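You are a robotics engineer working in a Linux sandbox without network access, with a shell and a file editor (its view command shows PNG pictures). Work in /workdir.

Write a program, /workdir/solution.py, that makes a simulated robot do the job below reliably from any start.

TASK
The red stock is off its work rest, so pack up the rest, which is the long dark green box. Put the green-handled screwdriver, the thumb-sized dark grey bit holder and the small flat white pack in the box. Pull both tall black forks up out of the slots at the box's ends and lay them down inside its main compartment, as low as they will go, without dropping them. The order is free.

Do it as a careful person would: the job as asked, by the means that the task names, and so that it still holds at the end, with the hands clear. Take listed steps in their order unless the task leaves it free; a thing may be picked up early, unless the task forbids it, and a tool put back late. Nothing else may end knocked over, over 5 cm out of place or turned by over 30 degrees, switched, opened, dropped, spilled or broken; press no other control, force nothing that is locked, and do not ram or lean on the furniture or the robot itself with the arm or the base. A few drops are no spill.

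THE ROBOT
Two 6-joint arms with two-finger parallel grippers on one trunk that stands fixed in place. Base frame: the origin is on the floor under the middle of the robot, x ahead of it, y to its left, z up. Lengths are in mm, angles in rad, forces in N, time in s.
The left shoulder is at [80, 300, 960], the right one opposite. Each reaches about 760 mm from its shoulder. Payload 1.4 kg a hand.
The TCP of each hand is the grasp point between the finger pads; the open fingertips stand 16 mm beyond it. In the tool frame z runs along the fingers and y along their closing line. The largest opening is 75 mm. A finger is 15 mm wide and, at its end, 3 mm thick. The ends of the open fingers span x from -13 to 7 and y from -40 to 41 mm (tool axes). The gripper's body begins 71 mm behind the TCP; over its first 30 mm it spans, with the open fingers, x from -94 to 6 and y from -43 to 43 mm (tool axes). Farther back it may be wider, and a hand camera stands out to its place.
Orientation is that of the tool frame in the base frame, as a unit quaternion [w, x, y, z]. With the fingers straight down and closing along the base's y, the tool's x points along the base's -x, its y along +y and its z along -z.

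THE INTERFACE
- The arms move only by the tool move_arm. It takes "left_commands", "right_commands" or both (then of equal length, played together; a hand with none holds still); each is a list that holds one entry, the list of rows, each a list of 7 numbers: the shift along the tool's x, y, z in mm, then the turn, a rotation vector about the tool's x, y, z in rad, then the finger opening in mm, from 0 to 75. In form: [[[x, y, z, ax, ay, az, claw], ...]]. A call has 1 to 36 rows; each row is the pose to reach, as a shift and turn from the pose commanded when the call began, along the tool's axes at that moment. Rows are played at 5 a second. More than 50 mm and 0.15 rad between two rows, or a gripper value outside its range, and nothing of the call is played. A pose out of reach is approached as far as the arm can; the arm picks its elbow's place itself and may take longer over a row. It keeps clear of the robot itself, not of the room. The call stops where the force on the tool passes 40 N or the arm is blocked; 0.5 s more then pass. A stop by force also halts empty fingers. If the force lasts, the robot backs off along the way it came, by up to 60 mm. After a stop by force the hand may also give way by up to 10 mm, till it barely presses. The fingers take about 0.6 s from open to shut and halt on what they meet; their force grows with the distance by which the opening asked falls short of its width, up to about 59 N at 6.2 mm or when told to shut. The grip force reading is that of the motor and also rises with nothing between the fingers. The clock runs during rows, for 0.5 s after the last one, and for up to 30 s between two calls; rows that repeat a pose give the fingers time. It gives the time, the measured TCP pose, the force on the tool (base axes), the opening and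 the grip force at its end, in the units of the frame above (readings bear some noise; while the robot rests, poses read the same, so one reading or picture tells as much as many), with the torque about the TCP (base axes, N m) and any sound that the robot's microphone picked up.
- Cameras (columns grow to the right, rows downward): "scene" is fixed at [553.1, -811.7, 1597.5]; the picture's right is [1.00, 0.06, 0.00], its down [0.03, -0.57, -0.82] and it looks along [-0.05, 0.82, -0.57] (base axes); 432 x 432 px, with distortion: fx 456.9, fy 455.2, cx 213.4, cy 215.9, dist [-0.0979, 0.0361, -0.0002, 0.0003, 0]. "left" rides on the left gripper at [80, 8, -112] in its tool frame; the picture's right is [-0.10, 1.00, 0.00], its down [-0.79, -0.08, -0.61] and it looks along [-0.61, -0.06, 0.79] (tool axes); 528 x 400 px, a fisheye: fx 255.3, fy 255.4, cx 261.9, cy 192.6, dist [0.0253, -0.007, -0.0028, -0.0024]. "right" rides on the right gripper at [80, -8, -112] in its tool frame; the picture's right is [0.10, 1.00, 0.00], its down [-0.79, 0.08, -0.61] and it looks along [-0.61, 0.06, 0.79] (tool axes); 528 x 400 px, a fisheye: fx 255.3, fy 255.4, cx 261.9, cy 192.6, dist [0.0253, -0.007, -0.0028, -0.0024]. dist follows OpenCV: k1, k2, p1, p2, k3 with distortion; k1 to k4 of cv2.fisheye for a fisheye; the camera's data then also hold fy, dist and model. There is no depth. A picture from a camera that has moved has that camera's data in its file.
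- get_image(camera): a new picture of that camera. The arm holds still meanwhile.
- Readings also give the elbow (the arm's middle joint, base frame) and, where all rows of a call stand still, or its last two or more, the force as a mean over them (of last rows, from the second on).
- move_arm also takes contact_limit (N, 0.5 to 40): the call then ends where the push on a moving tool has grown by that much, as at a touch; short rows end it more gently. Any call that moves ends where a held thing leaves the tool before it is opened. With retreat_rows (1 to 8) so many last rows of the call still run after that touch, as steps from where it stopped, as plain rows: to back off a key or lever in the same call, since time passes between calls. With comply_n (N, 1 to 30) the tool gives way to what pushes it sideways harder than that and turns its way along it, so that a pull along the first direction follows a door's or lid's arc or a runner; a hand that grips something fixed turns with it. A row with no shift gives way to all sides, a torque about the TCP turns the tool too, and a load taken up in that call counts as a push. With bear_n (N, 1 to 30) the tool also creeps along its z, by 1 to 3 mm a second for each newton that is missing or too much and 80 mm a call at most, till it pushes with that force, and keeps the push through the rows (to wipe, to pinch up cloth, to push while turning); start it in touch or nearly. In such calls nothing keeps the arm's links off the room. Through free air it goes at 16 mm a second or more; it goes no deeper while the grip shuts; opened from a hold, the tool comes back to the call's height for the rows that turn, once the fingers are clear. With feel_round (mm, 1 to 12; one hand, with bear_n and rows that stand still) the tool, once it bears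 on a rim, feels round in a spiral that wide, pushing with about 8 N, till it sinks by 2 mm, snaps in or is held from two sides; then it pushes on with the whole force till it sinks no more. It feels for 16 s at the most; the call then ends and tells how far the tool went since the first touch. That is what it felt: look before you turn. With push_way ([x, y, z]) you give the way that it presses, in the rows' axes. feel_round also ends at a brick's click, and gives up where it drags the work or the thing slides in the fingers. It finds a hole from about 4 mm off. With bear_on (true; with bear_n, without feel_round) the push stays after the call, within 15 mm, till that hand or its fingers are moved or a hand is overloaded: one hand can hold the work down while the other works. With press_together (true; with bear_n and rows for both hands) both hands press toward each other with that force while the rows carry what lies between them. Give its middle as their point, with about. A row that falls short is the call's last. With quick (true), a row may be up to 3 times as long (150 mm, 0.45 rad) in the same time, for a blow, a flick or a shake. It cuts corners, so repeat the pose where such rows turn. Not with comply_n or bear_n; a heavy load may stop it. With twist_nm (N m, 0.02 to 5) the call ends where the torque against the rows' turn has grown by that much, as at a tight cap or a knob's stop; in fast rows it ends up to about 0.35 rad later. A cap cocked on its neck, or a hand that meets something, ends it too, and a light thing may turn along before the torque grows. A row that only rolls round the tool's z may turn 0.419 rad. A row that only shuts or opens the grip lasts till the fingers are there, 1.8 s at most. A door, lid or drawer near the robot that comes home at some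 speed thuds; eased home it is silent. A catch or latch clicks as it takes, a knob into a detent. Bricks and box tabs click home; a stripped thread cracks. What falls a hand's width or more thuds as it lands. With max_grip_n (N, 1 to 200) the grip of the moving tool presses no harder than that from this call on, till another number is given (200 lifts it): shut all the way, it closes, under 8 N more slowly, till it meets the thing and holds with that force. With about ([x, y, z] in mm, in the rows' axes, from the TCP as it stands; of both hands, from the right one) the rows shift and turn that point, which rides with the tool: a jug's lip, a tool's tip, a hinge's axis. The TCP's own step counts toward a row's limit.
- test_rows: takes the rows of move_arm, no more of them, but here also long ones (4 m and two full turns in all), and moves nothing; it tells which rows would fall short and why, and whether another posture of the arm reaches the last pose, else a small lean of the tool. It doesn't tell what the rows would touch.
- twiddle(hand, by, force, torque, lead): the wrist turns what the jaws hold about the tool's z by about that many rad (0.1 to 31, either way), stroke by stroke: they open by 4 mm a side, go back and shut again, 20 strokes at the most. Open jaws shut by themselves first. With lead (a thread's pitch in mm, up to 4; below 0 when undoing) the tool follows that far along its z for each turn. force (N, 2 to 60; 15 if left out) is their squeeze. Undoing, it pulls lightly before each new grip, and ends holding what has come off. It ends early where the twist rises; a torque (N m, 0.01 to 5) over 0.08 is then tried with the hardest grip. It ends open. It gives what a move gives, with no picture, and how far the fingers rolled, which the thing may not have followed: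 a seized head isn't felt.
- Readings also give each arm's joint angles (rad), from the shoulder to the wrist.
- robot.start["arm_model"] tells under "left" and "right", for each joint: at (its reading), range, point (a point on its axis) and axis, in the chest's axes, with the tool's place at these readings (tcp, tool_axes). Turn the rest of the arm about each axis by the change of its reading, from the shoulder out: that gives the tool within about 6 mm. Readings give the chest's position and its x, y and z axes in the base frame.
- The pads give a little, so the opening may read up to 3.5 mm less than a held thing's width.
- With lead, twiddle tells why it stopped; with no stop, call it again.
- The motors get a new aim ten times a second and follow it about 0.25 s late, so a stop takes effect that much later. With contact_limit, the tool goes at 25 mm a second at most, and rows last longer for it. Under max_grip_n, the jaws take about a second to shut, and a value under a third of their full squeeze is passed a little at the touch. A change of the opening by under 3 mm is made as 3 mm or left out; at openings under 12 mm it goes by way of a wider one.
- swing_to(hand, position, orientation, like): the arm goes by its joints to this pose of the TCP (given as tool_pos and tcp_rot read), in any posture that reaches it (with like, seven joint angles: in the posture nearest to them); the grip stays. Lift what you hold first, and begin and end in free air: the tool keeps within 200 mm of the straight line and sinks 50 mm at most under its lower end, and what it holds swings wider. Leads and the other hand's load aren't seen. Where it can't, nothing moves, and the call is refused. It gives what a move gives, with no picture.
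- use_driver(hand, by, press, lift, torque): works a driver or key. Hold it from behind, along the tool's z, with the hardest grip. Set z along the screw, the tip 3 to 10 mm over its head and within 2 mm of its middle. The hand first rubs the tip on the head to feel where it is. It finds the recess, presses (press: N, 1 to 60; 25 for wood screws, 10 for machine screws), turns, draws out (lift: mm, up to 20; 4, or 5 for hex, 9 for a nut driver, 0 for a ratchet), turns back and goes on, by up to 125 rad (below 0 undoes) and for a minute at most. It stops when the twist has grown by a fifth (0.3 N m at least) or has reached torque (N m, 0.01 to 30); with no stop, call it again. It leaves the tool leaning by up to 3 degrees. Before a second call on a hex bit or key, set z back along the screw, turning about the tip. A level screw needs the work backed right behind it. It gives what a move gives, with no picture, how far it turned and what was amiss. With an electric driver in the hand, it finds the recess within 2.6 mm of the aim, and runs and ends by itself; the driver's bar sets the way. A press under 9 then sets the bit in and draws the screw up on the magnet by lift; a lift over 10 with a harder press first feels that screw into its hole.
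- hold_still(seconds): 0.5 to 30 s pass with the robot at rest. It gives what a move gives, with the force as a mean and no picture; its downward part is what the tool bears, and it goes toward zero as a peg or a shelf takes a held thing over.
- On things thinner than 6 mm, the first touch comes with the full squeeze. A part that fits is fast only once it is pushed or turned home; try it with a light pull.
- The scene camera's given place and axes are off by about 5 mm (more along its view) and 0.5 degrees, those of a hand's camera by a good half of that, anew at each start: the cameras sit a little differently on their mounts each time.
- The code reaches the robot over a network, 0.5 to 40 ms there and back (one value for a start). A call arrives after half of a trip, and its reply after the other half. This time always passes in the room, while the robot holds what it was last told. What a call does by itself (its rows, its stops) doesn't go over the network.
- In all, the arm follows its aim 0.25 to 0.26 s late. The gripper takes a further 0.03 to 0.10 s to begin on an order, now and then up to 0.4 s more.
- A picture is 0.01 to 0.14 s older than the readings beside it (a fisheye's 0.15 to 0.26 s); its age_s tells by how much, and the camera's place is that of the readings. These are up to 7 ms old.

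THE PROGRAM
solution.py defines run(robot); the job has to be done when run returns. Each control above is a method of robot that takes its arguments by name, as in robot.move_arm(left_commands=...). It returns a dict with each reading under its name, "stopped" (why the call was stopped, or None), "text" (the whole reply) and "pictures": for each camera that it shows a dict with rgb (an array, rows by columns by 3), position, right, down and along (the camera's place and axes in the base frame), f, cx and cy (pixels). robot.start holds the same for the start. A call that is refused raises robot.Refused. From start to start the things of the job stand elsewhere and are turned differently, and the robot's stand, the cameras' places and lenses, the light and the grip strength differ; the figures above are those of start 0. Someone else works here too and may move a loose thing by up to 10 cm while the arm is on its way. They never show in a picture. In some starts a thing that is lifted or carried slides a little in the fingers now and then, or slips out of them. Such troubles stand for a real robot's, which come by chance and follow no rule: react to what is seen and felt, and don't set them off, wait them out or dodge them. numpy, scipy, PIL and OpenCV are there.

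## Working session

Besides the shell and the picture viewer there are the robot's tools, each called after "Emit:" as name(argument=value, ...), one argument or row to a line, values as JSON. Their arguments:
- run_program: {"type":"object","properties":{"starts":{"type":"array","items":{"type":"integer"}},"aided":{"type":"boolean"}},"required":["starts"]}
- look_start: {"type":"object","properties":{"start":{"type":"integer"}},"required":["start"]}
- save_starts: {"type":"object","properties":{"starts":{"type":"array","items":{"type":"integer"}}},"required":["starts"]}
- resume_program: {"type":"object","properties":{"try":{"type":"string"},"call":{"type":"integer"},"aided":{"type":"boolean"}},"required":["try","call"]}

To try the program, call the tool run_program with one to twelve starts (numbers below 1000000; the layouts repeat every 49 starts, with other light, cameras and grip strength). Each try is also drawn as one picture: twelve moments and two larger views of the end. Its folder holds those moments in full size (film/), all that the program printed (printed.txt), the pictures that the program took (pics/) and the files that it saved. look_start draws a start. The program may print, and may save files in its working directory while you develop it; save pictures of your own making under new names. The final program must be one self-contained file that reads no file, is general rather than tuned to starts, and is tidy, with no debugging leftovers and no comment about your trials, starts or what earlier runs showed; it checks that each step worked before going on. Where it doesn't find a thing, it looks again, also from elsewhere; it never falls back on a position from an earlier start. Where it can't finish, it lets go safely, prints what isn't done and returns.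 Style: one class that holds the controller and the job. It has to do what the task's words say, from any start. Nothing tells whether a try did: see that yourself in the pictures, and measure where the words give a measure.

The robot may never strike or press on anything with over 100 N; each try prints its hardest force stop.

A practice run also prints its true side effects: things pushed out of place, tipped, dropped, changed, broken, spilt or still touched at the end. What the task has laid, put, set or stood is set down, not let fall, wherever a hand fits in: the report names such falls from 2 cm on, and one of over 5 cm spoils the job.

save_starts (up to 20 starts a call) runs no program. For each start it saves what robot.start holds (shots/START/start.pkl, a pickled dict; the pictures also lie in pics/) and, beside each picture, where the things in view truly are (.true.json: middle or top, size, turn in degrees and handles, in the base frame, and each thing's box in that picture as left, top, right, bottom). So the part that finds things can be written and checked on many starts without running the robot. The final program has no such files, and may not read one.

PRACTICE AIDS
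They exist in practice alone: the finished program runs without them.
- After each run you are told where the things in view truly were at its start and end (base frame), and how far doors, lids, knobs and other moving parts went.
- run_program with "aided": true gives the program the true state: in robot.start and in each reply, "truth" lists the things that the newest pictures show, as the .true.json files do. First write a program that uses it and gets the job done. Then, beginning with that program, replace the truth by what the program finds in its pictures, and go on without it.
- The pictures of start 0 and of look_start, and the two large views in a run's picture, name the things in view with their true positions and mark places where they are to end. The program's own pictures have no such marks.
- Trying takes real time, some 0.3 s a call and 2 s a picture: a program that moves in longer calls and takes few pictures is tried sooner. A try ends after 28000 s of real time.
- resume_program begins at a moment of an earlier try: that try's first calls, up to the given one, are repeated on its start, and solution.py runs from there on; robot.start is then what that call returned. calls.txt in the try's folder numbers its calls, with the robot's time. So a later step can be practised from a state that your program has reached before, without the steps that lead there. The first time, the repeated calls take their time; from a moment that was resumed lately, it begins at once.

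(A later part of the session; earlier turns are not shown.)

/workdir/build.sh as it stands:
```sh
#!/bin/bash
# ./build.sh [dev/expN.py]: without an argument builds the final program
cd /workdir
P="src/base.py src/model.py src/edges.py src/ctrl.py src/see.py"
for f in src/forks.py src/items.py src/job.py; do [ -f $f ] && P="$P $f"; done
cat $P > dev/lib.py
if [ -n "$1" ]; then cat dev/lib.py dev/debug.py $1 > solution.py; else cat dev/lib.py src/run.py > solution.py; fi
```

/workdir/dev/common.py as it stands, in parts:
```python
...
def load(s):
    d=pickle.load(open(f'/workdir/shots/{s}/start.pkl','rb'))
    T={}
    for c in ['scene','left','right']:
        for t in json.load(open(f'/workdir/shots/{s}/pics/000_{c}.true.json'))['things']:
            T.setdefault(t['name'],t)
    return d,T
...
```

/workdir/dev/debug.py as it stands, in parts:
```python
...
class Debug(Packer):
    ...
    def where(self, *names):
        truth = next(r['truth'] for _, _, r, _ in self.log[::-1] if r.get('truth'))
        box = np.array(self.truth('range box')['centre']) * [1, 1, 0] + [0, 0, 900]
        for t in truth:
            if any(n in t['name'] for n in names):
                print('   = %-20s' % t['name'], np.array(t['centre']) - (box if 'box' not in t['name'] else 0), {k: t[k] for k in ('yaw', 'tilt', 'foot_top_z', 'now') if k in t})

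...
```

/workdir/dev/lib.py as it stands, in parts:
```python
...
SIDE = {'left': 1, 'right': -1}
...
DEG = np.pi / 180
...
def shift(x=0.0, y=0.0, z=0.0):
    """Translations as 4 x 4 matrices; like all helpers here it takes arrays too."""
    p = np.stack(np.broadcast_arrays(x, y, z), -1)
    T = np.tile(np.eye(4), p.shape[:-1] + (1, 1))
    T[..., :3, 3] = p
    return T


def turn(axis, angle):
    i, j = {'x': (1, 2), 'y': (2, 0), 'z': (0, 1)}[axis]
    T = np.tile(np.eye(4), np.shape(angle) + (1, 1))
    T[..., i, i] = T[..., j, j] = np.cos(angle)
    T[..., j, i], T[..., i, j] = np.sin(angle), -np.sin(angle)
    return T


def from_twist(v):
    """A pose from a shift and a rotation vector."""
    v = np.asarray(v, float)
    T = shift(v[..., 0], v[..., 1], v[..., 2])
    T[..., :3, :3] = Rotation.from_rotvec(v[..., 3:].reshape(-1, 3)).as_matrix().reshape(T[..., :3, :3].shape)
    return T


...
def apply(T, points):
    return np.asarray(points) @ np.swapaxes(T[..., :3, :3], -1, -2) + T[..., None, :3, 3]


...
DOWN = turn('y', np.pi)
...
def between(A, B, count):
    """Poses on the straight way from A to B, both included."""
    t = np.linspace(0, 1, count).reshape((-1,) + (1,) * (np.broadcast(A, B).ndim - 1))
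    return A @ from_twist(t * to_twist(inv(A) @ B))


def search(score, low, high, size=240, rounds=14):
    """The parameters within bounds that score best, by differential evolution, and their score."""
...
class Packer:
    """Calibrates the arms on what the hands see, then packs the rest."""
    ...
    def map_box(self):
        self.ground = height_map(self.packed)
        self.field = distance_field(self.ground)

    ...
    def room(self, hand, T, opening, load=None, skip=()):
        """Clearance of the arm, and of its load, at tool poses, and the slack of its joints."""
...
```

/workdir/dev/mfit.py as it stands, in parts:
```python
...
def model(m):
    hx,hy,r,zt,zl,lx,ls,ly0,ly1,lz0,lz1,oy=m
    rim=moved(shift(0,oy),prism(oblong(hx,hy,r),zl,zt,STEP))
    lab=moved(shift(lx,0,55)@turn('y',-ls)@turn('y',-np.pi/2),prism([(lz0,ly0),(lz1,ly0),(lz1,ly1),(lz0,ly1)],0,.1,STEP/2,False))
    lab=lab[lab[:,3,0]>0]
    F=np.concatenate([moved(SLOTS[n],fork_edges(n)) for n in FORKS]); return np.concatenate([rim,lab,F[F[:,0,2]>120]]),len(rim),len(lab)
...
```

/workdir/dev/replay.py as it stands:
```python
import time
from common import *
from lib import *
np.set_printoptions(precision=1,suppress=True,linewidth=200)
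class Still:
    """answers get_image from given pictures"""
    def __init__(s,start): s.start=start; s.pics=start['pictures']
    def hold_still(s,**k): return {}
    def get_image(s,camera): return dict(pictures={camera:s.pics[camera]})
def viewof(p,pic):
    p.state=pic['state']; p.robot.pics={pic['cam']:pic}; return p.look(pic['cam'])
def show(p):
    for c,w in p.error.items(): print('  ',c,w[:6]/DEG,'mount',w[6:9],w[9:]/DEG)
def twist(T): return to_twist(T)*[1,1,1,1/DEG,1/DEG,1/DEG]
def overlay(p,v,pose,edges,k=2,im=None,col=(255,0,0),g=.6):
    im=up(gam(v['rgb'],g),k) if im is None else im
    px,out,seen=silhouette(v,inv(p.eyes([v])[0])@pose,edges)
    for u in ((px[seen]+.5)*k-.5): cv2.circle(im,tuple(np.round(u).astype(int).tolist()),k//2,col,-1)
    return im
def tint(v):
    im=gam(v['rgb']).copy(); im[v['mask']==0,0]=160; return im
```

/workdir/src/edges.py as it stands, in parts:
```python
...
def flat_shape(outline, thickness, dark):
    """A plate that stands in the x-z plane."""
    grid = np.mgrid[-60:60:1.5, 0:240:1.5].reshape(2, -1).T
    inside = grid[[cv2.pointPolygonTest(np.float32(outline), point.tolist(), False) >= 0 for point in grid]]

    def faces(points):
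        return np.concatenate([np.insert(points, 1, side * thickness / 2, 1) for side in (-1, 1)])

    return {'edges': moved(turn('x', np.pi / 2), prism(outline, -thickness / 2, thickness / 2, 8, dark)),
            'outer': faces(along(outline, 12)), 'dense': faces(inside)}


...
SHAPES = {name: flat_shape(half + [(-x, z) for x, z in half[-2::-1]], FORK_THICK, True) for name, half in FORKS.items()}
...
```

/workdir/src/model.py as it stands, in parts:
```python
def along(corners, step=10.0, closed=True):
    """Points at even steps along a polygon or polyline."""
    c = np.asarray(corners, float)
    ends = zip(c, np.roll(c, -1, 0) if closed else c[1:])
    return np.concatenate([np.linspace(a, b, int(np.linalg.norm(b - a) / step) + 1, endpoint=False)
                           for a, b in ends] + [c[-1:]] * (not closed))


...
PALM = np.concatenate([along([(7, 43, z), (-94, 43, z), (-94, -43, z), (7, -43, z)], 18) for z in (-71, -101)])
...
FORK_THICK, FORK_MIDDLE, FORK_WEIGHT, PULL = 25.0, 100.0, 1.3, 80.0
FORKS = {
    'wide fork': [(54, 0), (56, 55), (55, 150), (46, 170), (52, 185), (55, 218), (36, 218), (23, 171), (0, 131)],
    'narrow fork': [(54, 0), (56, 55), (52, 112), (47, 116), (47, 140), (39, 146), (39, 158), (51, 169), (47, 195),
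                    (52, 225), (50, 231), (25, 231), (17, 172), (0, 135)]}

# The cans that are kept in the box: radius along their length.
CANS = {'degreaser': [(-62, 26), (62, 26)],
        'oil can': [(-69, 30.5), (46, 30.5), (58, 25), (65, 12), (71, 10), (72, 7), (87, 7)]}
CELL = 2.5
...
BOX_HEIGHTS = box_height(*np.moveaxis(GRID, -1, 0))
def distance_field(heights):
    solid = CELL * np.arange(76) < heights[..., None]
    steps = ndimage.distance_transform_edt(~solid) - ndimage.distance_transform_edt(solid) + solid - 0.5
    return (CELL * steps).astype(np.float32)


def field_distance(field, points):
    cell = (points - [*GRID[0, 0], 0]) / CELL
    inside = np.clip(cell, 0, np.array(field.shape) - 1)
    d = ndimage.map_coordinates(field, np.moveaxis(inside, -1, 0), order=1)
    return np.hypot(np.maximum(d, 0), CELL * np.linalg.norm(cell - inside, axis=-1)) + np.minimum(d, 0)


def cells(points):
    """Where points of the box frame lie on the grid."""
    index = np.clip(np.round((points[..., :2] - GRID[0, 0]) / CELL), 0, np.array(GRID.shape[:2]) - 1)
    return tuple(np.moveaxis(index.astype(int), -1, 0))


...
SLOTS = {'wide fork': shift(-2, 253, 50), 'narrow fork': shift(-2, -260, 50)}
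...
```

```bash
cd /workdir; cat runs/012_start14/printed.txt | cut -c1-150
```

```text
 51    7s l n 3 at [-427.1  276.7  257.6] q [-24. -27.  87.  78.  90.   0.] F [-0.9, 0.7, -2.6] w 0.0 42.0  
nudge degreaser [ 20.9  34.9 -67.1] -3.5598952770233154
 52   16s l n 23 at [-43.2 -71.1  97.5] q [ 32.  47.  53.  38. 130. 103.] F [-4.9, 4.1, 0.6] w 0.0 41.4  
 53   18s l n 5 at [-29.4 -67.6  81.1] q [ 31.  50.  51.  36. 129. 102.] F [-8.7, 5.4, -1.5] w 0.0 42.2  
 54   19s l n 4 at [-16.3 -62.3  68.6] q [ 30.  54.  46.  37. 129. 101.] F [-7.9, 3.9, -1.5] w 0.0 42.3  
 55   20s l n 4 at [ -0.1 -56.3  59.7] q [ 28.  58.  41.  37. 128. 100.] F [-8.2, 4.2, -0.6] w 0.0 41.6  
 56   21s l n 4 at [ 11.1 -52.1  45.8] q [ 27.  61.  37.  37. 127.  99.] F [-8.4, 4.3, -1.0] w 0.0 42.4  
 57   22s l n 2 at [ 13.3 -51.7  45.8] q [ 27.  62.  37.  37. 127.  99.] F [7.5, -4.3, 1.8] w 0.0 41.9  
 58   23s l n 2 at [ 12.8 -51.5  46. ] q [ 27.  62.  37.  37. 127.  99.] F [7.1, -4.6, 1.4] w 0.0 41.7  
 59   24s l n 2 at [ 11.4 -50.6  46.9] q [ 27.  61.  37.  37. 127.  99.] F [6.4, -3.2, 1.1] w 0.0 42.1  
1.7951536833083017
 60   25s l n 4 at [  6.  -44.8  46.6] q [ 27.  59.  42.  35. 127.  99.] F [8.8, -6.0, 1.6] w 0.0 42.0  
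 61   27s l n 4 at [  3.3 -38.4  48.5] q [ 26.  55.  48.  32. 126.  98.] F [7.0, -5.2, 1.9] w 0.0 41.5  
 62   29s l n 4 at [  1.5 -32.9  50.8] q [ 26.  53.  52.  29. 126.  98.] F [6.9, -4.9, 2.4] w 0.0 42.3  
 63   30s l n 3 at [  1.3 -31.4  51.2] q [ 26.  53.  53.  28. 126.  98.] F [6.2, -5.2, 3.1] w 0.0 41.5  
 64   32s l n 3 at [ -0.1 -31.5  49.1] q [ 26.  53.  53.  29. 126.  98.] F [-3.9, 1.4, 0.8] w 0.0 41.3  
1.2649264282479615
 65   32s get_image {'camera': 'scene'}
   = green range box      [680. 110. 957.] {'yaw': -90.0, 'tilt': 0, 'foot_top_z': [900.0, 1015.0]}
   = white degreaser can  [15. 12. 38.] {'yaw': -72.0, 'tilt': 90, 'foot_top_z': [901.0, 975.0]}
   = degreaser cap        [64. 29. 38.] {'yaw': -72.0, 'tilt': 90, 'foot_top_z': [901.0, 975.0]}
   = gun oil spray can    [-16. 117.  43.] {'yaw': -3.0, 'tilt': 90, 'foot_top_z': [899.0, 986.0]}
   = flat black jag case  [ 76. 131.  23.] {'yaw': -90.0, 'tilt': 0, 'foot_top_z': [912.0, 934.0]}
   = crumpled foil wad    [370. -10.  28.] {'yaw': -90.0, 'tilt': 0, 'foot_top_z': [900.0, 956.0]}
 66   35s l n 4 at [ -2.1 -23.5  52.4] q [ 25.  51.  56.  27. 126.  97.] F [6.6, -3.9, 2.4] w 0.0 41.9  
 67   38s l n 4 at [ -4.1 -17.6  54.9] q [ 25.  49.  59.  25. 126.  97.] F [5.9, -4.0, 2.0] w 0.0 41.7  
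 68   40s l n 4 at [ -4.8 -17.   53.2] q [ 25.  49.  59.  25. 125.  97.] F [-4.5, 1.8, 0.9] w 0.0 41.8  
 69   42s l n 3 at [ -5.4 -17.2  52.9] q [ 25.  49.  59.  26. 125.  97.] F [-2.8, 1.1, 1.7] w 0.0 41.5  
 70   43s l n 3 at [ -4.7 -18.2  53.3] q [ 25.  49.  59.  25. 125.  97.] F [1.0, -0.9, 3.1] w 0.0 41.9  
5.05569979606835
 71   44s get_image {'camera': 'scene'}
   = green range box      [680. 110. 957.] {'yaw': -90.0, 'tilt': 0, 'foot_top_z': [900.0, 1015.0]}
   = white degreaser can  [13. 19. 38.] {'yaw': -72.0, 'tilt': 90, 'foot_top_z': [902.0, 973.0]}
   = degreaser cap        [62. 36. 38.] {'yaw': -72.0, 'tilt': 90, 'foot_top_z': [903.0, 973.0]}
   = gun oil spray can    [-41. 118.  43.] {'yaw': -3.0, 'tilt': 90, 'foot_top_z': [910.0, 975.0]}
   = flat black jag case  [ 76. 131.  23.] {'yaw': -90.0, 'tilt': 0, 'foot_top_z': [912.0, 934.0]}
   = crumpled foil wad    [370. -10.  28.] {'yaw': -90.0, 'tilt': 0, 'foot_top_z': [900.0, 956.0]}
 72   44s hold_still {'seconds': 0.7}
 73   45s get_image {'camera': 'left'}
 74   49s l n 4 at [ -1.7 -28.8  48.8] q [ 26.  52.  54.  29. 126.  98.] F [-6.2, 2.9, 0.7] w 0.0 41.9  
 75   52s l n 6 at [-18.1 -32.8  44.6] q [ 27.  50.  57.  31. 126.  99.] F [7.4, -3.3, 0.9] w 0.0 41.9  
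 76   55s l n 8 at [-35.8 -31.5  66.6] q [ 28.  46.  61.  33. 130. 101.] F [6.3, -1.6, -1.6] w 0.0 42.1  
 77   57s l n 7 at [-52.5 -49.6  87.4] q [ 30.  42.  63.  33. 129. 102.] F [7.0, -0.8, -0.2] w 0.0 42.1  
 78   64s l n 22 at [-143.1  -22.9  179.8] q [ 35.  36.  46.  58. 121. -13.] F [-5.8, 5.1, -4.3] w 0.0 41.9  
 79   67s l n 21 at [-146.6  -30.9  169.6] q [  38.   41.   40.   79.  116. -106.] F [-0.5, 0.6, 1.0] w 0.0 41.7  
 80   69s hold_still {'seconds': 0.7}
 81   70s get_image {'camera': 'left'}
 82   70s get_image {'camera': 'scene'}
   = green range box      [662. 106. 957.] {'yaw': -93.0, 'tilt': 0, 'foot_top_z': [900.0, 1015.0]}
   = oil spray button     [-73.  46.  43.] {'now': -0.0}
   = white degreaser can  [ 5. 15. 38.] {'yaw': -86.0, 'tilt': 90, 'foot_top_z': [902.0, 973.0]}
   = gun oil spray can    [-65. 125.  43.] {'yaw': -6.0, 'tilt': 90, 'foot_top_z': [901.0, 984.0]}
   = degreaser cap        [57. 19. 38.] {'yaw': -86.0, 'tilt': 90, 'foot_top_z': [902.0, 974.0]}
   = flat black jag case  [ 83. 128.  23.] {'yaw': -93.0, 'tilt': 0, 'foot_top_z': [912.0, 934.0]}
```

```bash
cd /workdir
cat > src/forks.py <<'E'

    # The forks

    def resting_places(self, name, way):
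        """The lowest poses, from the near wall to the far one, in which a fork lies steadily with its prongs
        toward `way` times y, even if it lands a little off; and a cost for the height of each."""
        shape = SHAPES[name]
        points = np.r_[shape['outer'], shape['inner']] - [0, 0, FORK_MIDDLE]
        roll, pitch = np.mgrid[-8:17:4, -18:18.1:1.5].reshape(2, -1) * DEG
        tilts = turn('x', pitch) @ turn('y', roll) @ turn('x', -way * np.pi / 2)
        swollen, walls = ndimage.maximum_filter(self.ground, 5), distance_field(BOX_HEIGHTS)
        found = {}
        for yaw in np.arange(-12, 13, 4) * DEG:
            turned = turn('z', yaw) @ tilts
            offsets = apply(turned, points)
            i, j = cells(offsets)
            for x, y in itertools.product(range(-40, 41, 10), range(-130, 131, 5)):
                if abs(x) + abs(offsets[..., 0]).max(1).min() > 100:
                    continue
                at = i + int(x / CELL), j + int(y / CELL)
                heights = (swollen[at] - offsets[..., 2]).max(1)
                leaning = [(heights + off * turned[:, 2, 0]).argmin() for off in (-8, 8)]
                cost = (2 * heights + offsets[..., 2].max(1))[leaning].max() / 3 + 10 * abs(yaw)
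                if cost < found.get(x, (140,))[0] + 4:
                    heights = (self.ground[at] - offsets[..., 2]).max(1)
                    best = heights.argmin()
                    pose = shift(x, y, heights[best]) @ turned[best] @ shift(z=-FORK_MIDDLE)
                    swept = apply(shift(z=8) @ tilted(pose, way, np.arange(0, 50, 15) * DEG), shape['outer'])
                    cost += 4 * max(6 - field_distance(walls, swept).min(), 0)
                    cost += 0.5 * (8 - min(field_distance(self.field, swept[0]).min(), 8))
                    if cost < found.get(x, (140,))[0]:
                        found[x] = cost, pose
        return [np.array([found[x][k] for x in sorted(found)]) for k in (1, 0)]

    def plan_release(self, hand, name, places, grasp=None, slot=None):
        """Chooses one of the places, the grasp unless it is given, and the way to lay a fork down.

        No hand fits over a flat fork that far out. So its far edge is set down first; then the jaws open and
        the near edge rides down the lower finger, which goes as deep as the wall allows."""
        rests, costs = places
        way, outline = np.sign(rests[0, 1, 2]), SHAPES[name]['outer'][:, ::2]
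        half = np.array(FORKS[name], float)
        flank = half[:half[:, 1].argmax() + 1]

        def poses(X):
            which, up, out, dip, first, last = X[:, :6].T
            rest = self.box @ rests[which.astype(int)]
            held = shift(-out, 0, up) @ turn('y', dip - np.pi / 2) @ DOWN if grasp is None else grasp + 0 * rest
            touch = tilted(rest, way, first) @ held
            crossing = held[:, 2, 3] - (held[:, 0, 3] + 54) * held[:, 2, 2] / held[:, 0, 2]
            edge = shift(-np.interp(crossing, flank[:, 1], flank[:, 0]), way * FORK_THICK / 2, crossing)
            free = from_twist(np.c_[0 * X[:, :3], X[:, 6:]]) @ touch
            free[:, :3, 3] = (tilted(rest, way, last) @ edge)[:, :3, 3]
            return held, touch, free @ shift(3, -way * 37.5, -16)

        def score(X):
            held, touch, free = poses(X)
            stages = [(shift(z=20) @ touch, 25), (touch, 25), (between(touch, free, 3)[1], 50), (free, 75),
                      (free @ shift(z=-15), 75)]
            if slot is not None:
                taking = self.box @ slot @ held
                stages += [(taking @ shift(z=-40), 75), (taking, 75), (shift(z=PULL) @ taking, 25)]
            clear, slack = np.min([self.room(hand, T, opening, skip=[name]) for T, opening in stages], 0)
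            pads = apply(held, [[-3, 0, 10], [-3, 0, -5]])[:, :, None, ::2]
            inset = np.linalg.norm(pads - outline, axis=-1).min(-1)
            inset *= np.where(np.linalg.norm(pads - SHAPES[name]['inner'][:, ::2], axis=-1).min(-1) < 9, 1, -1)
            grip = 2 * np.minimum(inset.min(1) - 12, 0) + 4 * np.minimum(-66 - apply(held, PALM)[..., 0].max(1), 0)
            return (4 * np.minimum(clear - 8, 0) + 2 * np.minimum(slack - 4, 0) + grip * (grasp is None)
                    - costs[X[:, 0].astype(int)] - X[:, 5] / DEG - X[:, 4] / DEG / 10 - 3 * np.linalg.norm(X[:, 6:], axis=1))

        low = [0, 30, 15, -30 * DEG, 15 * DEG, 4 * DEG] + [-0.4] * 3
        high = [len(rests) - 0.01, 160, 42, 45 * DEG, 65 * DEG, 50 * DEG] + [0.4] * 3
        X, value = search(score, low, high, 240, 36)
        held, touch, free = (T[0] for T in poses(X[None]))
        return {'hand': hand, 'places': places, 'rest': rests[int(X[0])], 'grasp': held, 'touch': touch, 'free': free,
                'value': value, 'X': X}
E
python - <<'E'
s=open('/workdir/src/model.py').read()
s=s.replace("# The cans that",'''def tilted(pose, way, angle):
    """A lying fork's pose with its near edge raised about its far edge."""
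    return pose @ shift(55, way * FORK_THICK / 2) @ turn('z', way * angle) @ shift(-55, -way * FORK_THICK / 2)


# The cans that''')
s=s.replace("(0, 135)]}\n\ndef","(0, 135)]}\n\n\ndef")
open('/workdir/src/model.py','w').write(s)
s=open('/workdir/src/edges.py').read()
s=s.replace("'outer': faces(along(outline, 12)), 'dense': faces(inside)}","'outer': faces(along(outline, 12)), 'dense': faces(inside), 'inner': faces(inside[(inside % 12 == 0).all(1)])}")
open('/workdir/src/edges.py','w').write(s)
E
./build.sh dev/exp4.py; cd dev; cat > t23.py <<'E'
from replay import *
import sys
d,T=load(14)
p=Packer(Still(d))
def lying(x,y,yaw,r): return shift(x,y,12+r)@turn('z',yaw*DEG)@turn('y',np.pi/2)
def desc(T): c=apply(T,[[0,0,100]])[0]; return '%s yaw %3.0f pitch %3.0f roll %3.0f'%(np.round(c),np.arctan2(-T[0,2]*np.sign(T[1,2]),abs(T[1,2]))/DEG,np.arcsin(T[2,2])/DEG,-np.arcsin(T[2,0])/DEG)
k=int(sys.argv[1])
cans=[{'degreaser':lying(24.8,1.6,26,26),'oil can':lying(0,112.5,-93,30.5)},{'degreaser':lying(14,27,20,26),'oil can':lying(6,142,-93,30.5)}][k]
cache={}
for b in [(680,160),(680,110),(680,10),(680,-90),(630,110),(630,-40)]:
    p.box=shift(*b,900); p.packed=dict(cans); p.standing=dict(SLOTS); p.map_box()
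    for name,own in (('wide fork','left'),('narrow fork','right')):
        plans=[]
        for way in (1,-1):
            key=(name,way,p.ground.sum())
            if key not in cache:
                t=time.time(); cache[key]=p.resting_places(name,way)
                if b==(680,160): print(name,way,'%.1fs'%(time.time()-t),*['\n    %s cost %.0f'%(desc(T),c) for T,c in zip(*cache[key])])
            if cache[key][1].min()>min(v[1].min() for kk,v in cache.items() if kk[0]==name and kk[2]==key[2])+20: continue
            for hand in SIDE:
                t=time.time(); P=p.plan_release(hand,name,cache[key],slot=SLOTS[name] if hand==own else None); X=P['X']; plans.append(P)
                print(b,name[0],way,hand[0],'%4.0f'%P['value'],'up %3.0f out %2.0f dip %3.0f first %2.0f last %2.0f'%(X[1],X[2],X[3]/DEG,X[4]/DEG,X[5]/DEG),desc(P['rest']),'%.0fs'%(time.time()-t),flush=True)
        P=max(plans,key=lambda P:P['value']-8*(P['hand']!=own))
        p.packed[name]=P['rest']; del p.standing[name]; p.map_box()
E
export OMP_NUM_THREADS=1 OPENBLAS_NUM_THREADS=1; (timeout 570 python t23.py 0 > /tmp/a0 & timeout 570 python t23.py 1 > /tmp/a1; wait); cat /tmp/a0; echo; cat /tmp/a1
```

```text
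wide fork 1 3.9s 
    [ -40. -100.   55.] yaw   0 pitch  14 roll  -8 cost 56 
    [ -30. -110.   52.] yaw  -0 pitch  15 roll  -0 cost 51 
    [ -20. -110.   50.] yaw  -4 pitch  15 roll  -0 cost 49 
    [ -10. -115.   50.] yaw   4 pitch  15 roll  -0 cost 50 
    [   0. -115.   50.] yaw   8 pitch  15 roll  -0 cost 49 
    [  10. -110.   53.] yaw  -0 pitch  17 roll  -0 cost 51 
    [  20. -110.   53.] yaw  -0 pitch  17 roll  -0 cost 52 
    [  30. -105.   53.] yaw  -4 pitch  17 roll  -0 cost 54 
    [40. 95. 81.] yaw  -0 pitch   0 roll   8 cost 84
(680, 160) w 1 l  -59 up 146 out 37 dip  22 first 25 last  4 [  20. -110.   53.] yaw  -0 pitch  17 roll  -0 6s
(680, 160) w 1 r  -94 up 150 out 37 dip -28 first 46 last 32 [ -40. -100.   55.] yaw   0 pitch  14 roll  -8 4s
wide fork -1 4.5s 
    [-40. -20.  75.] yaw  -0 pitch  -4 roll  -8 cost 60 
    [-30. -90.  58.] yaw   0 pitch -16 roll  -0 cost 54 
    [-20. -95.  57.] yaw   0 pitch -16 roll  -0 cost 52 
    [ -10. -100.   57.] yaw   0 pitch -15 roll  -0 cost 52 
    [   0. -100.   57.] yaw   0 pitch -15 roll  -0 cost 52 
    [  10. -100.   57.] yaw   0 pitch -13 roll   4 cost 52 
    [  20. -100.   55.] yaw   0 pitch -13 roll   4 cost 52 
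    [ 30. -85.  58.] yaw  -4 pitch -15 roll   4 cost 61 
    [40. 55. 81.] yaw   0 pitch   0 roll   8 cost 84
(680, 160) w -1 l  -90 up 136 out 38 dip  23 first 15 last  4 [40. 55. 81.] yaw   0 pitch   0 roll   8 6s
(680, 160) w -1 r  -67 up  76 out 33 dip  18 first 28 last 10 [  20. -100.   55.] yaw   0 pitch -13 roll   4 4s
narrow fork 1 4.2s 
    [ -40. -110.   78.] yaw   0 pitch  17 roll  -8 cost 73 
    [ -30. -115.   77.] yaw   0 pitch  17 roll  -8 cost 70 
    [ -20. -115.   78.] yaw  -4 pitch  17 roll  -0 cost 71 
    [ -10. -120.   76.] yaw  -0 pitch  17 roll  -0 cost 69 
    [   0. -115.   78.] yaw  -0 pitch  17 roll  -0 cost 70 
    [  10. -110.   79.] yaw  -0 pitch  17 roll  -0 cost 71 
    [  20. -110.   79.] yaw  -0 pitch  17 roll  -0 cost 71 
    [  30. -110.   79.] yaw  -0 pitch  17 roll  -0 cost 71 
    [ 40.  65. 102.] yaw  -0 pitch  -7 roll  -0 cost 77
(680, 160) n 1 l  -83 up  32 out 17 dip -30 first 15 last  4 [ 40.  65. 102.] yaw  -0 pitch  -7 roll  -0 3s
(680, 160) n 1 r -112 up  80 out 42 dip   3 first 38 last 27 [ -30. -115.   77.] yaw   0 pitch  17 roll  -8 5s
narrow fork -1 5.1s 
    [-40. -80.  87.] yaw  -0 pitch -16 roll  -8 cost 76 
    [-30.  90.  82.] yaw   4 pitch   0 roll  -8 cost 63 
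    [-20.  90.  83.] yaw  -0 pitch   0 roll  -8 cost 70 
    [-10. -90.  85.] yaw   0 pitch -16 roll  -0 cost 72 
    [  0. -85.  87.] yaw   0 pitch -16 roll  -0 cost 73 
    [ 10. -85.  87.] yaw   0 pitch -16 roll  -0 cost 73 
    [ 20. -85.  87.] yaw   0 pitch -16 roll  -0 cost 73 
    [ 30. -90.  85.] yaw   0 pitch -16 roll  -0 cost 72 
    [ 40.  55. 101.] yaw  -0 pitch   8 roll  -4 cost 80
(680, 160) n -1 l  -78 up  30 out 29 dip -30 first 21 last  4 [-10. -90.  85.] yaw   0 pitch -16 roll  -0 3s
(680, 160) n -1 r  -83 up  90 out 37 dip  19 first 25 last  6 [ 30. -90.  85.] yaw   0 pitch -16 roll  -0 4s
(680, 110) w 1 l  -59 up 145 out 39 dip  24 first 25 last  4 [  20. -110.   53.] yaw  -0 pitch  17 roll  -0 5s
(680, 110) w 1 r  -76 up 149 out 37 dip -25 first 39 last 22 [ -20. -110.   50.] yaw  -4 pitch  15 roll  -0 4s
(680, 110) w -1 l  -90 up 104 out 40 dip  24 first 15 last  4 [40. 55. 81.] yaw   0 pitch   0 roll   8 6s
(680, 110) w -1 r  -59 up  35 out 40 dip  21 first 26 last  4 [  20. -100.   55.] yaw   0 pitch -13 roll   4 4s
(680, 110) n 1 l  -79 up 132 out 25 dip  -5 first 19 last  6 [  30. -110.   79.] yaw  -0 pitch  17 roll  -0 3s
(680, 110) n 1 r  -88 up  87 out 37 dip   8 first 28 last 15 [ -10. -120.   76.] yaw  -0 pitch  17 roll  -0 4s
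(680, 110) n -1 l  -78 up  30 out 20 dip -30 first 23 last  4 [-10. -90.  85.] yaw   0 pitch -16 roll  -0 2s
(680, 110) n -1 r  -81 up  88 out 35 dip  17 first 25 last  6 [ 30. -90.  85.] yaw   0 pitch -16 roll  -0 3s
(680, 10) w 1 l  -90 up  85 out 39 dip  10 first 15 last  4 [40. 95. 81.] yaw  -0 pitch   0 roll   8 4s
(680, 10) w 1 r  -60 up 141 out 34 dip -11 first 26 last  4 [  20. -110.   53.] yaw  -0 pitch  17 roll  -0 3s
(680, 10) w -1 l  -90 up  82 out 38 dip   9 first 15 last  4 [40. 55. 81.] yaw   0 pitch   0 roll   8 4s
(680, 10) w -1 r  -59 up  32 out 24 dip  -0 first 23 last  4 [  20. -100.   55.] yaw   0 pitch -13 roll   4 3s
(680, 10) n 1 l  -81 up  50 out 27 dip  12 first 15 last  4 [ 40. -10. 101.] yaw  -0 pitch   3 roll   4 2s
(680, 10) n 1 r  -77 up 106 out 30 dip  17 first 18 last  4 [  10. -115.   79.] yaw  -0 pitch  14 roll   4 3s
(680, 10) n -1 l  -82 up 135 out 27 dip -29 first 34 last  4 [-30.  85.  92.] yaw   4 pitch   6 roll  -8 3s
(680, 10) n -1 r  -79 up  85 out 34 dip  10 first 22 last  4 [ 10. -85.  86.] yaw   0 pitch -13 roll   4 4s
(680, -90) w 1 l  -90 up  82 out 37 dip  10 first 15 last  4 [40. 95. 81.] yaw  -0 pitch   0 roll   8 5s
(680, -90) w 1 r  -59 up 148 out 35 dip  -5 first 27 last  4 [  20. -110.   53.] yaw  -0 pitch  17 roll  -0 3s
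(680, -90) w -1 l -135 up  63 out 39 dip  -4 first 19 last  4 [-40. -20.  75.] yaw  -0 pitch  -4 roll  -8 4s
(680, -90) w -1 r  -59 up  30 out 24 dip   1 first 23 last  4 [  20. -100.   55.] yaw   0 pitch -13 roll   4 3s
(680, -90) n 1 l  -81 up 130 out 31 dip  19 first 15 last  4 [ 40. -10. 101.] yaw  -0 pitch   3 roll   4 2s
(680, -90) n 1 r  -76 up 103 out 30 dip  18 first 18 last  4 [  10. -115.   79.] yaw  -0 pitch  14 roll   4 3s
(680, -90) n -1 l  -87 up 133 out 28 dip -30 first 35 last  8 [-30.  85.  92.] yaw   4 pitch   6 roll  -8 2s
(680, -90) n -1 r  -79 up  82 out 33 dip  11 first 21 last  4 [ 10. -85.  86.] yaw   0 pitch -13 roll   4 3s
(630, 110) w 1 l  -58 up 151 out 35 dip  21 first 33 last  4 [ -20. -110.   50.] yaw  -4 pitch  15 roll  -0 4s
(630, 110) w 1 r  -67 up 142 out 35 dip  -6 first 40 last 12 [   0. -115.   50.] yaw   8 pitch  15 roll  -0 4s
(630, 110) w -1 l  -90 up 153 out 35 dip  22 first 15 last  4 [40. 55. 81.] yaw   0 pitch   0 roll   8 4s
(630, 110) w -1 r  -60 up  80 out 37 dip  18 first 28 last  4 [  20. -100.   55.] yaw   0 pitch -13 roll   4 4s
(630, 110) n 1 l  -75 up 136 out 24 dip  15 first 17 last  4 [  30. -110.   77.] yaw  -0 pitch  15 roll   4 3s
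(630, 110) n 1 r  -76 up  96 out 37 dip  13 first 24 last  4 [  20. -115.   76.] yaw   4 pitch  15 roll  -0 4s
(630, 110) n -1 l  -74 up 128 out 29 dip -14 first 15 last  4 [30. 90. 83.] yaw   0 pitch   0 roll   8 3s
(630, 110) n -1 r  -78 up  96 out 33 dip  19 first 27 last  5 [ 10. -85.  84.] yaw   0 pitch -15 roll  -0 4s
(630, -40) w 1 l  -66 up 151 out 34 dip  21 first 33 last 12 [ -20. -110.   50.] yaw  -4 pitch  15 roll  -0 6s
(630, -40) w 1 r  -59 up 119 out 16 dip  11 first 27 last  4 [  20. -110.   53.] yaw  -0 pitch  17 roll  -0 4s
(630, -40) w -1 l  -90 up  98 out 39 dip   9 first 15 last  4 [40. 55. 81.] yaw   0 pitch   0 roll   8 6s
(630, -40) w -1 r  -59 up  50 out 15 dip  -9 first 23 last  4 [  20. -100.   55.] yaw   0 pitch -13 roll   4 4s
(630, -40) n 1 l  -89 up 128 out 24 dip   7 first 16 last  4 [ 40. 115.  98.] yaw   0 pitch  11 roll  -4 3s
(630, -40) n 1 r  -76 up  85 out 31 dip  17 first 24 last  4 [  10. -115.   76.] yaw   4 pitch  15 roll  -0 4s
(630, -40) n -1 l  -74 up 125 out 25 dip -14 first 15 last  4 [30. 90. 83.] yaw   0 pitch   0 roll   8 3s
(630, -40) n -1 r  -75 up 101 out 37 dip  16 first 19 last  4 [30. 90. 83.] yaw   0 pitch   0 roll   8 4s

wide fork 1 4.5s 
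    [ -40. -100.   49.] yaw  -0 pitch  14 roll  -0 cost 54 
    [ -30. -120.   25.] yaw  -4 pitch   0 roll  -0 cost 43 
    [ -20. -120.   25.] yaw  -0 pitch   0 roll  -0 cost 44 
    [ -10. -115.   43.] yaw   4 pitch  11 roll  -0 cost 46 
    [   0. -125.   25.] yaw   8 pitch   0 roll  -0 cost 44 
    [  10. -115.   48.] yaw   4 pitch  14 roll  -0 cost 47 
    [  20. -105.   50.] yaw  -0 pitch  12 roll   4 cost 48 
    [ 30. -70.  53.] yaw  -4 pitch  17 roll  -0 cost 54 
    [40. 70. 81.] yaw  -0 pitch   5 roll   4 cost 86
(680, 160) w 1 l  -55 up 151 out 35 dip  21 first 22 last  4 [  20. -105.   50.] yaw  -0 pitch  12 roll   4 6s
(680, 160) w 1 r  -92 up 144 out 38 dip -30 first 42 last 32 [ -40. -100.   49.] yaw  -0 pitch  14 roll  -0 4s
wide fork -1 4.2s 
    [-40.   0.  75.] yaw  -0 pitch -15 roll  -8 cost 59 
    [-30. -90.  53.] yaw   0 pitch -13 roll  -0 cost 49 
    [-20. -95.  53.] yaw   0 pitch -13 roll  -0 cost 48 
    [ -10. -100.   52.] yaw   0 pitch -13 roll  -0 cost 47 
    [   0. -100.   52.] yaw   0 pitch -13 roll  -0 cost 47 
    [  10. -100.   52.] yaw   0 pitch -13 roll  -0 cost 48 
    [ 20. -95.  52.] yaw   0 pitch -12 roll   4 cost 48 
    [ 30. -75.  55.] yaw  -4 pitch -15 roll  -0 cost 55 
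    [40. 85. 81.] yaw   0 pitch   0 roll   8 cost 84
(680, 160) w -1 l  -89 up 152 out 35 dip  21 first 15 last  4 [40. 85. 81.] yaw   0 pitch   0 roll   8 6s
(680, 160) w -1 r  -73 up  67 out 34 dip  20 first 33 last 18 [  10. -100.   52.] yaw   0 pitch -13 roll  -0 3s
narrow fork 1 4.5s 
    [ -40. -115.   76.] yaw   0 pitch  12 roll  -8 cost 68 
    [ -30. -110.   78.] yaw   4 pitch  12 roll  -0 cost 67 
    [ -20. -115.   77.] yaw   4 pitch  12 roll  -0 cost 66 
    [ -10. -120.   76.] yaw   8 pitch  12 roll  -0 cost 66 
    [   0. -115.   75.] yaw  -0 pitch  12 roll   4 cost 66 
    [  10. -115.   74.] yaw  -0 pitch  12 roll   4 cost 65 
    [  20. -110.   75.] yaw  -0 pitch  12 roll   4 cost 66 
    [  30. -115.   73.] yaw  -0 pitch  12 roll   4 cost 65 
    [40. 20. 96.] yaw  -0 pitch  -3 roll   4 cost 74
(680, 160) n 1 l  -74 up 114 out 22 dip  -2 first 17 last  6 [  30. -115.   73.] yaw  -0 pitch  12 roll   4 3s
(680, 160) n 1 r  -89 up  82 out 39 dip   6 first 27 last 16 [ -10. -120.   76.] yaw   8 pitch  12 roll  -0 4s
narrow fork -1 4.8s 
    [-40. -85.  83.] yaw  -0 pitch -12 roll  -8 cost 70 
    [-30.  90.  81.] yaw   4 pitch   0 roll  -8 cost 64 
    [-20. -90.  82.] yaw   8 pitch -12 roll  -0 cost 68 
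    [-10. -90.  82.] yaw   8 pitch -12 roll  -0 cost 68 
    [  0. -85.  82.] yaw   0 pitch -12 roll   4 cost 68 
    [ 10. -85.  81.] yaw   0 pitch -12 roll   4 cost 68 
    [ 20. -85.  80.] yaw   0 pitch -12 roll   4 cost 67 
    [ 30. -85.  79.] yaw   0 pitch -12 roll   4 cost 67 
    [40. 50. 93.] yaw   0 pitch   3 roll  -0 cost 72
(680, 160) n -1 l  -74 up  30 out 36 dip -30 first 20 last  4 [ 10. -85.  81.] yaw   0 pitch -12 roll   4 3s
(680, 160) n -1 r  -75 up  90 out 35 dip  15 first 21 last  6 [ 30. -85.  79.] yaw   0 pitch -12 roll   4 4s
(680, 110) w 1 l  -55 up 151 out 34 dip  21 first 22 last  4 [  20. -105.   50.] yaw  -0 pitch  12 roll   4 6s
(680, 110) w 1 r  -69 up 147 out 37 dip -20 first 26 last 18 [  20. -105.   50.] yaw  -0 pitch  12 roll   4 3s
(680, 110) w -1 l  -90 up 150 out 35 dip  21 first 15 last  4 [40. 85. 81.] yaw   0 pitch   0 roll   8 5s
(680, 110) w -1 r  -57 up  63 out 36 dip  13 first 30 last  5 [ 20. -95.  52.] yaw   0 pitch -12 roll   4 3s
(680, 110) n 1 l  -80 up  30 out 31 dip  -8 first 15 last  4 [40. 20. 96.] yaw  -0 pitch  -3 roll   4 2s
(680, 110) n 1 r  -82 up  93 out 37 dip   9 first 28 last 12 [ -10. -120.   76.] yaw   8 pitch  12 roll  -0 3s
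(680, 110) n -1 l  -74 up  30 out 19 dip -30 first 18 last  4 [ 10. -85.  81.] yaw   0 pitch -12 roll   4 2s
(680, 110) n -1 r  -75 up  82 out 34 dip  12 first 22 last  4 [ 10. -85.  81.] yaw   0 pitch -12 roll   4 3s
(680, 10) w 1 l  -63 up 145 out 38 dip  20 first 25 last  5 [ 30. -70.  53.] yaw  -4 pitch  17 roll  -0 4s
(680, 10) w 1 r  -55 up 146 out 33 dip -13 first 24 last  4 [  20. -105.   50.] yaw  -0 pitch  12 roll   4 3s
(680, 10) w -1 l  -90 up 101 out 38 dip  11 first 15 last  4 [40. 85. 81.] yaw   0 pitch   0 roll   8 4s
(680, 10) w -1 r  -55 up  32 out 25 dip  -2 first 23 last  4 [ 20. -95.  52.] yaw   0 pitch -12 roll   4 3s
(680, 10) n 1 l  -84 up  64 out 34 dip  19 first 15 last  4 [ 40.  35. 110.] yaw  -0 pitch   5 roll  -0 2s
(680, 10) n 1 r  -72 up  97 out 36 dip  10 first 29 last  4 [  10. -110.   68.] yaw  -0 pitch  17 roll  -0 3s
(680, 10) n -1 l  -84 up  71 out 21 dip  -6 first 15 last  4 [ 40.  40. 110.] yaw   0 pitch   0 roll  -0 2s
(680, 10) n -1 r  -73 up  82 out 34 dip  11 first 27 last  4 [ 20. -85.  75.] yaw  -4 pitch -16 roll  -0 3s
(680, -90) w 1 l  -92 up  86 out 39 dip  24 first 15 last  4 [40. 70. 81.] yaw  -0 pitch   5 roll   4 4s
(680, -90) w 1 r  -55 up 147 out 34 dip  -4 first 24 last  4 [  20. -105.   50.] yaw  -0 pitch  12 roll   4 3s
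(680, -90) w -1 l -132 up  63 out 36 dip  -2 first 20 last  4 [-40.   0.  75.] yaw  -0 pitch -15 roll  -8 4s
(680, -90) w -1 r  -55 up  36 out 15 dip  -9 first 23 last  4 [ 20. -95.  52.] yaw   0 pitch -12 roll   4 3s
(680, -90) n 1 l  -81 up 131 out 24 dip  11 first 15 last  4 [40.  0. 97.] yaw  -0 pitch   2 roll   4 2s
(680, -90) n 1 r  -73 up 100 out 31 dip  19 first 19 last  4 [  10. -115.   75.] yaw  -0 pitch  12 roll   4 3s
(680, -90) n -1 l  -92 up 128 out 29 dip -30 first 15 last  4 [40. 45. 93.] yaw   0 pitch   5 roll   4 2s
(680, -90) n -1 r  -75 up  84 out 36 dip  11 first 22 last  4 [ 10. -85.  82.] yaw   0 pitch -12 roll   4 5s
(630, 110) w 1 l  -55 up 149 out 35 dip  21 first 22 last  4 [  20. -105.   50.] yaw  -0 pitch  12 roll   4 7s
(630, 110) w 1 r  -55 up 147 out 37 dip -22 first 25 last  4 [  20. -105.   50.] yaw  -0 pitch  12 roll   4 3s
(630, 110) w -1 l  -89 up 148 out 37 dip  22 first 15 last  4 [40. 85. 81.] yaw   0 pitch   0 roll   8 4s
(630, 110) w -1 r  -55 up  36 out 39 dip  22 first 27 last  4 [ 20. -95.  52.] yaw   0 pitch -12 roll   4 2s
(630, 110) n 1 l  -74 up  87 out 27 dip  10 first 20 last  6 [  30. -115.   73.] yaw  -0 pitch  12 roll   4 2s
(630, 110) n 1 r  -73 up  97 out 36 dip  10 first 23 last  4 [  10. -115.   74.] yaw  -0 pitch  12 roll   4 3s
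(630, 110) n -1 l  -74 up  44 out 25 dip   4 first 18 last  4 [ 20. -85.  80.] yaw   0 pitch -12 roll   4 2s
(630, 110) n -1 r  -75 up  84 out 35 dip  11 first 22 last  4 [ 10. -85.  81.] yaw   0 pitch -12 roll   4 3s
(630, -40) w 1 l  -55 up 152 out 35 dip  21 first 22 last  4 [  20. -105.   50.] yaw  -0 pitch  12 roll   4 4s
(630, -40) w 1 r  -55 up 117 out 15 dip   9 first 23 last  4 [  20. -105.   50.] yaw  -0 pitch  12 roll   4 3s
(630, -40) w -1 l  -90 up  94 out 36 dip  16 first 15 last  4 [40. 85. 81.] yaw   0 pitch   0 roll   8 4s
(630, -40) w -1 r  -55 up  33 out 18 dip  -6 first 23 last  4 [ 20. -95.  52.] yaw   0 pitch -12 roll   4 3s
(630, -40) n 1 l  -80 up  31 out 29 dip  -3 first 15 last  4 [40. 20. 96.] yaw  -0 pitch  -3 roll   4 2s
(630, -40) n 1 r  -72 up 104 out 31 dip  20 first 19 last  4 [  10. -115.   74.] yaw  -0 pitch  12 roll   4 3s
(630, -40) n -1 l  -77 up 124 out 27 dip -17 first 15 last  4 [40. 50. 93.] yaw   0 pitch   3 roll  -0 2s
(630, -40) n -1 r  -75 up  82 out 37 dip  12 first 22 last  4 [ 10. -85.  81.] yaw   0 pitch -12 roll   4 3s
```

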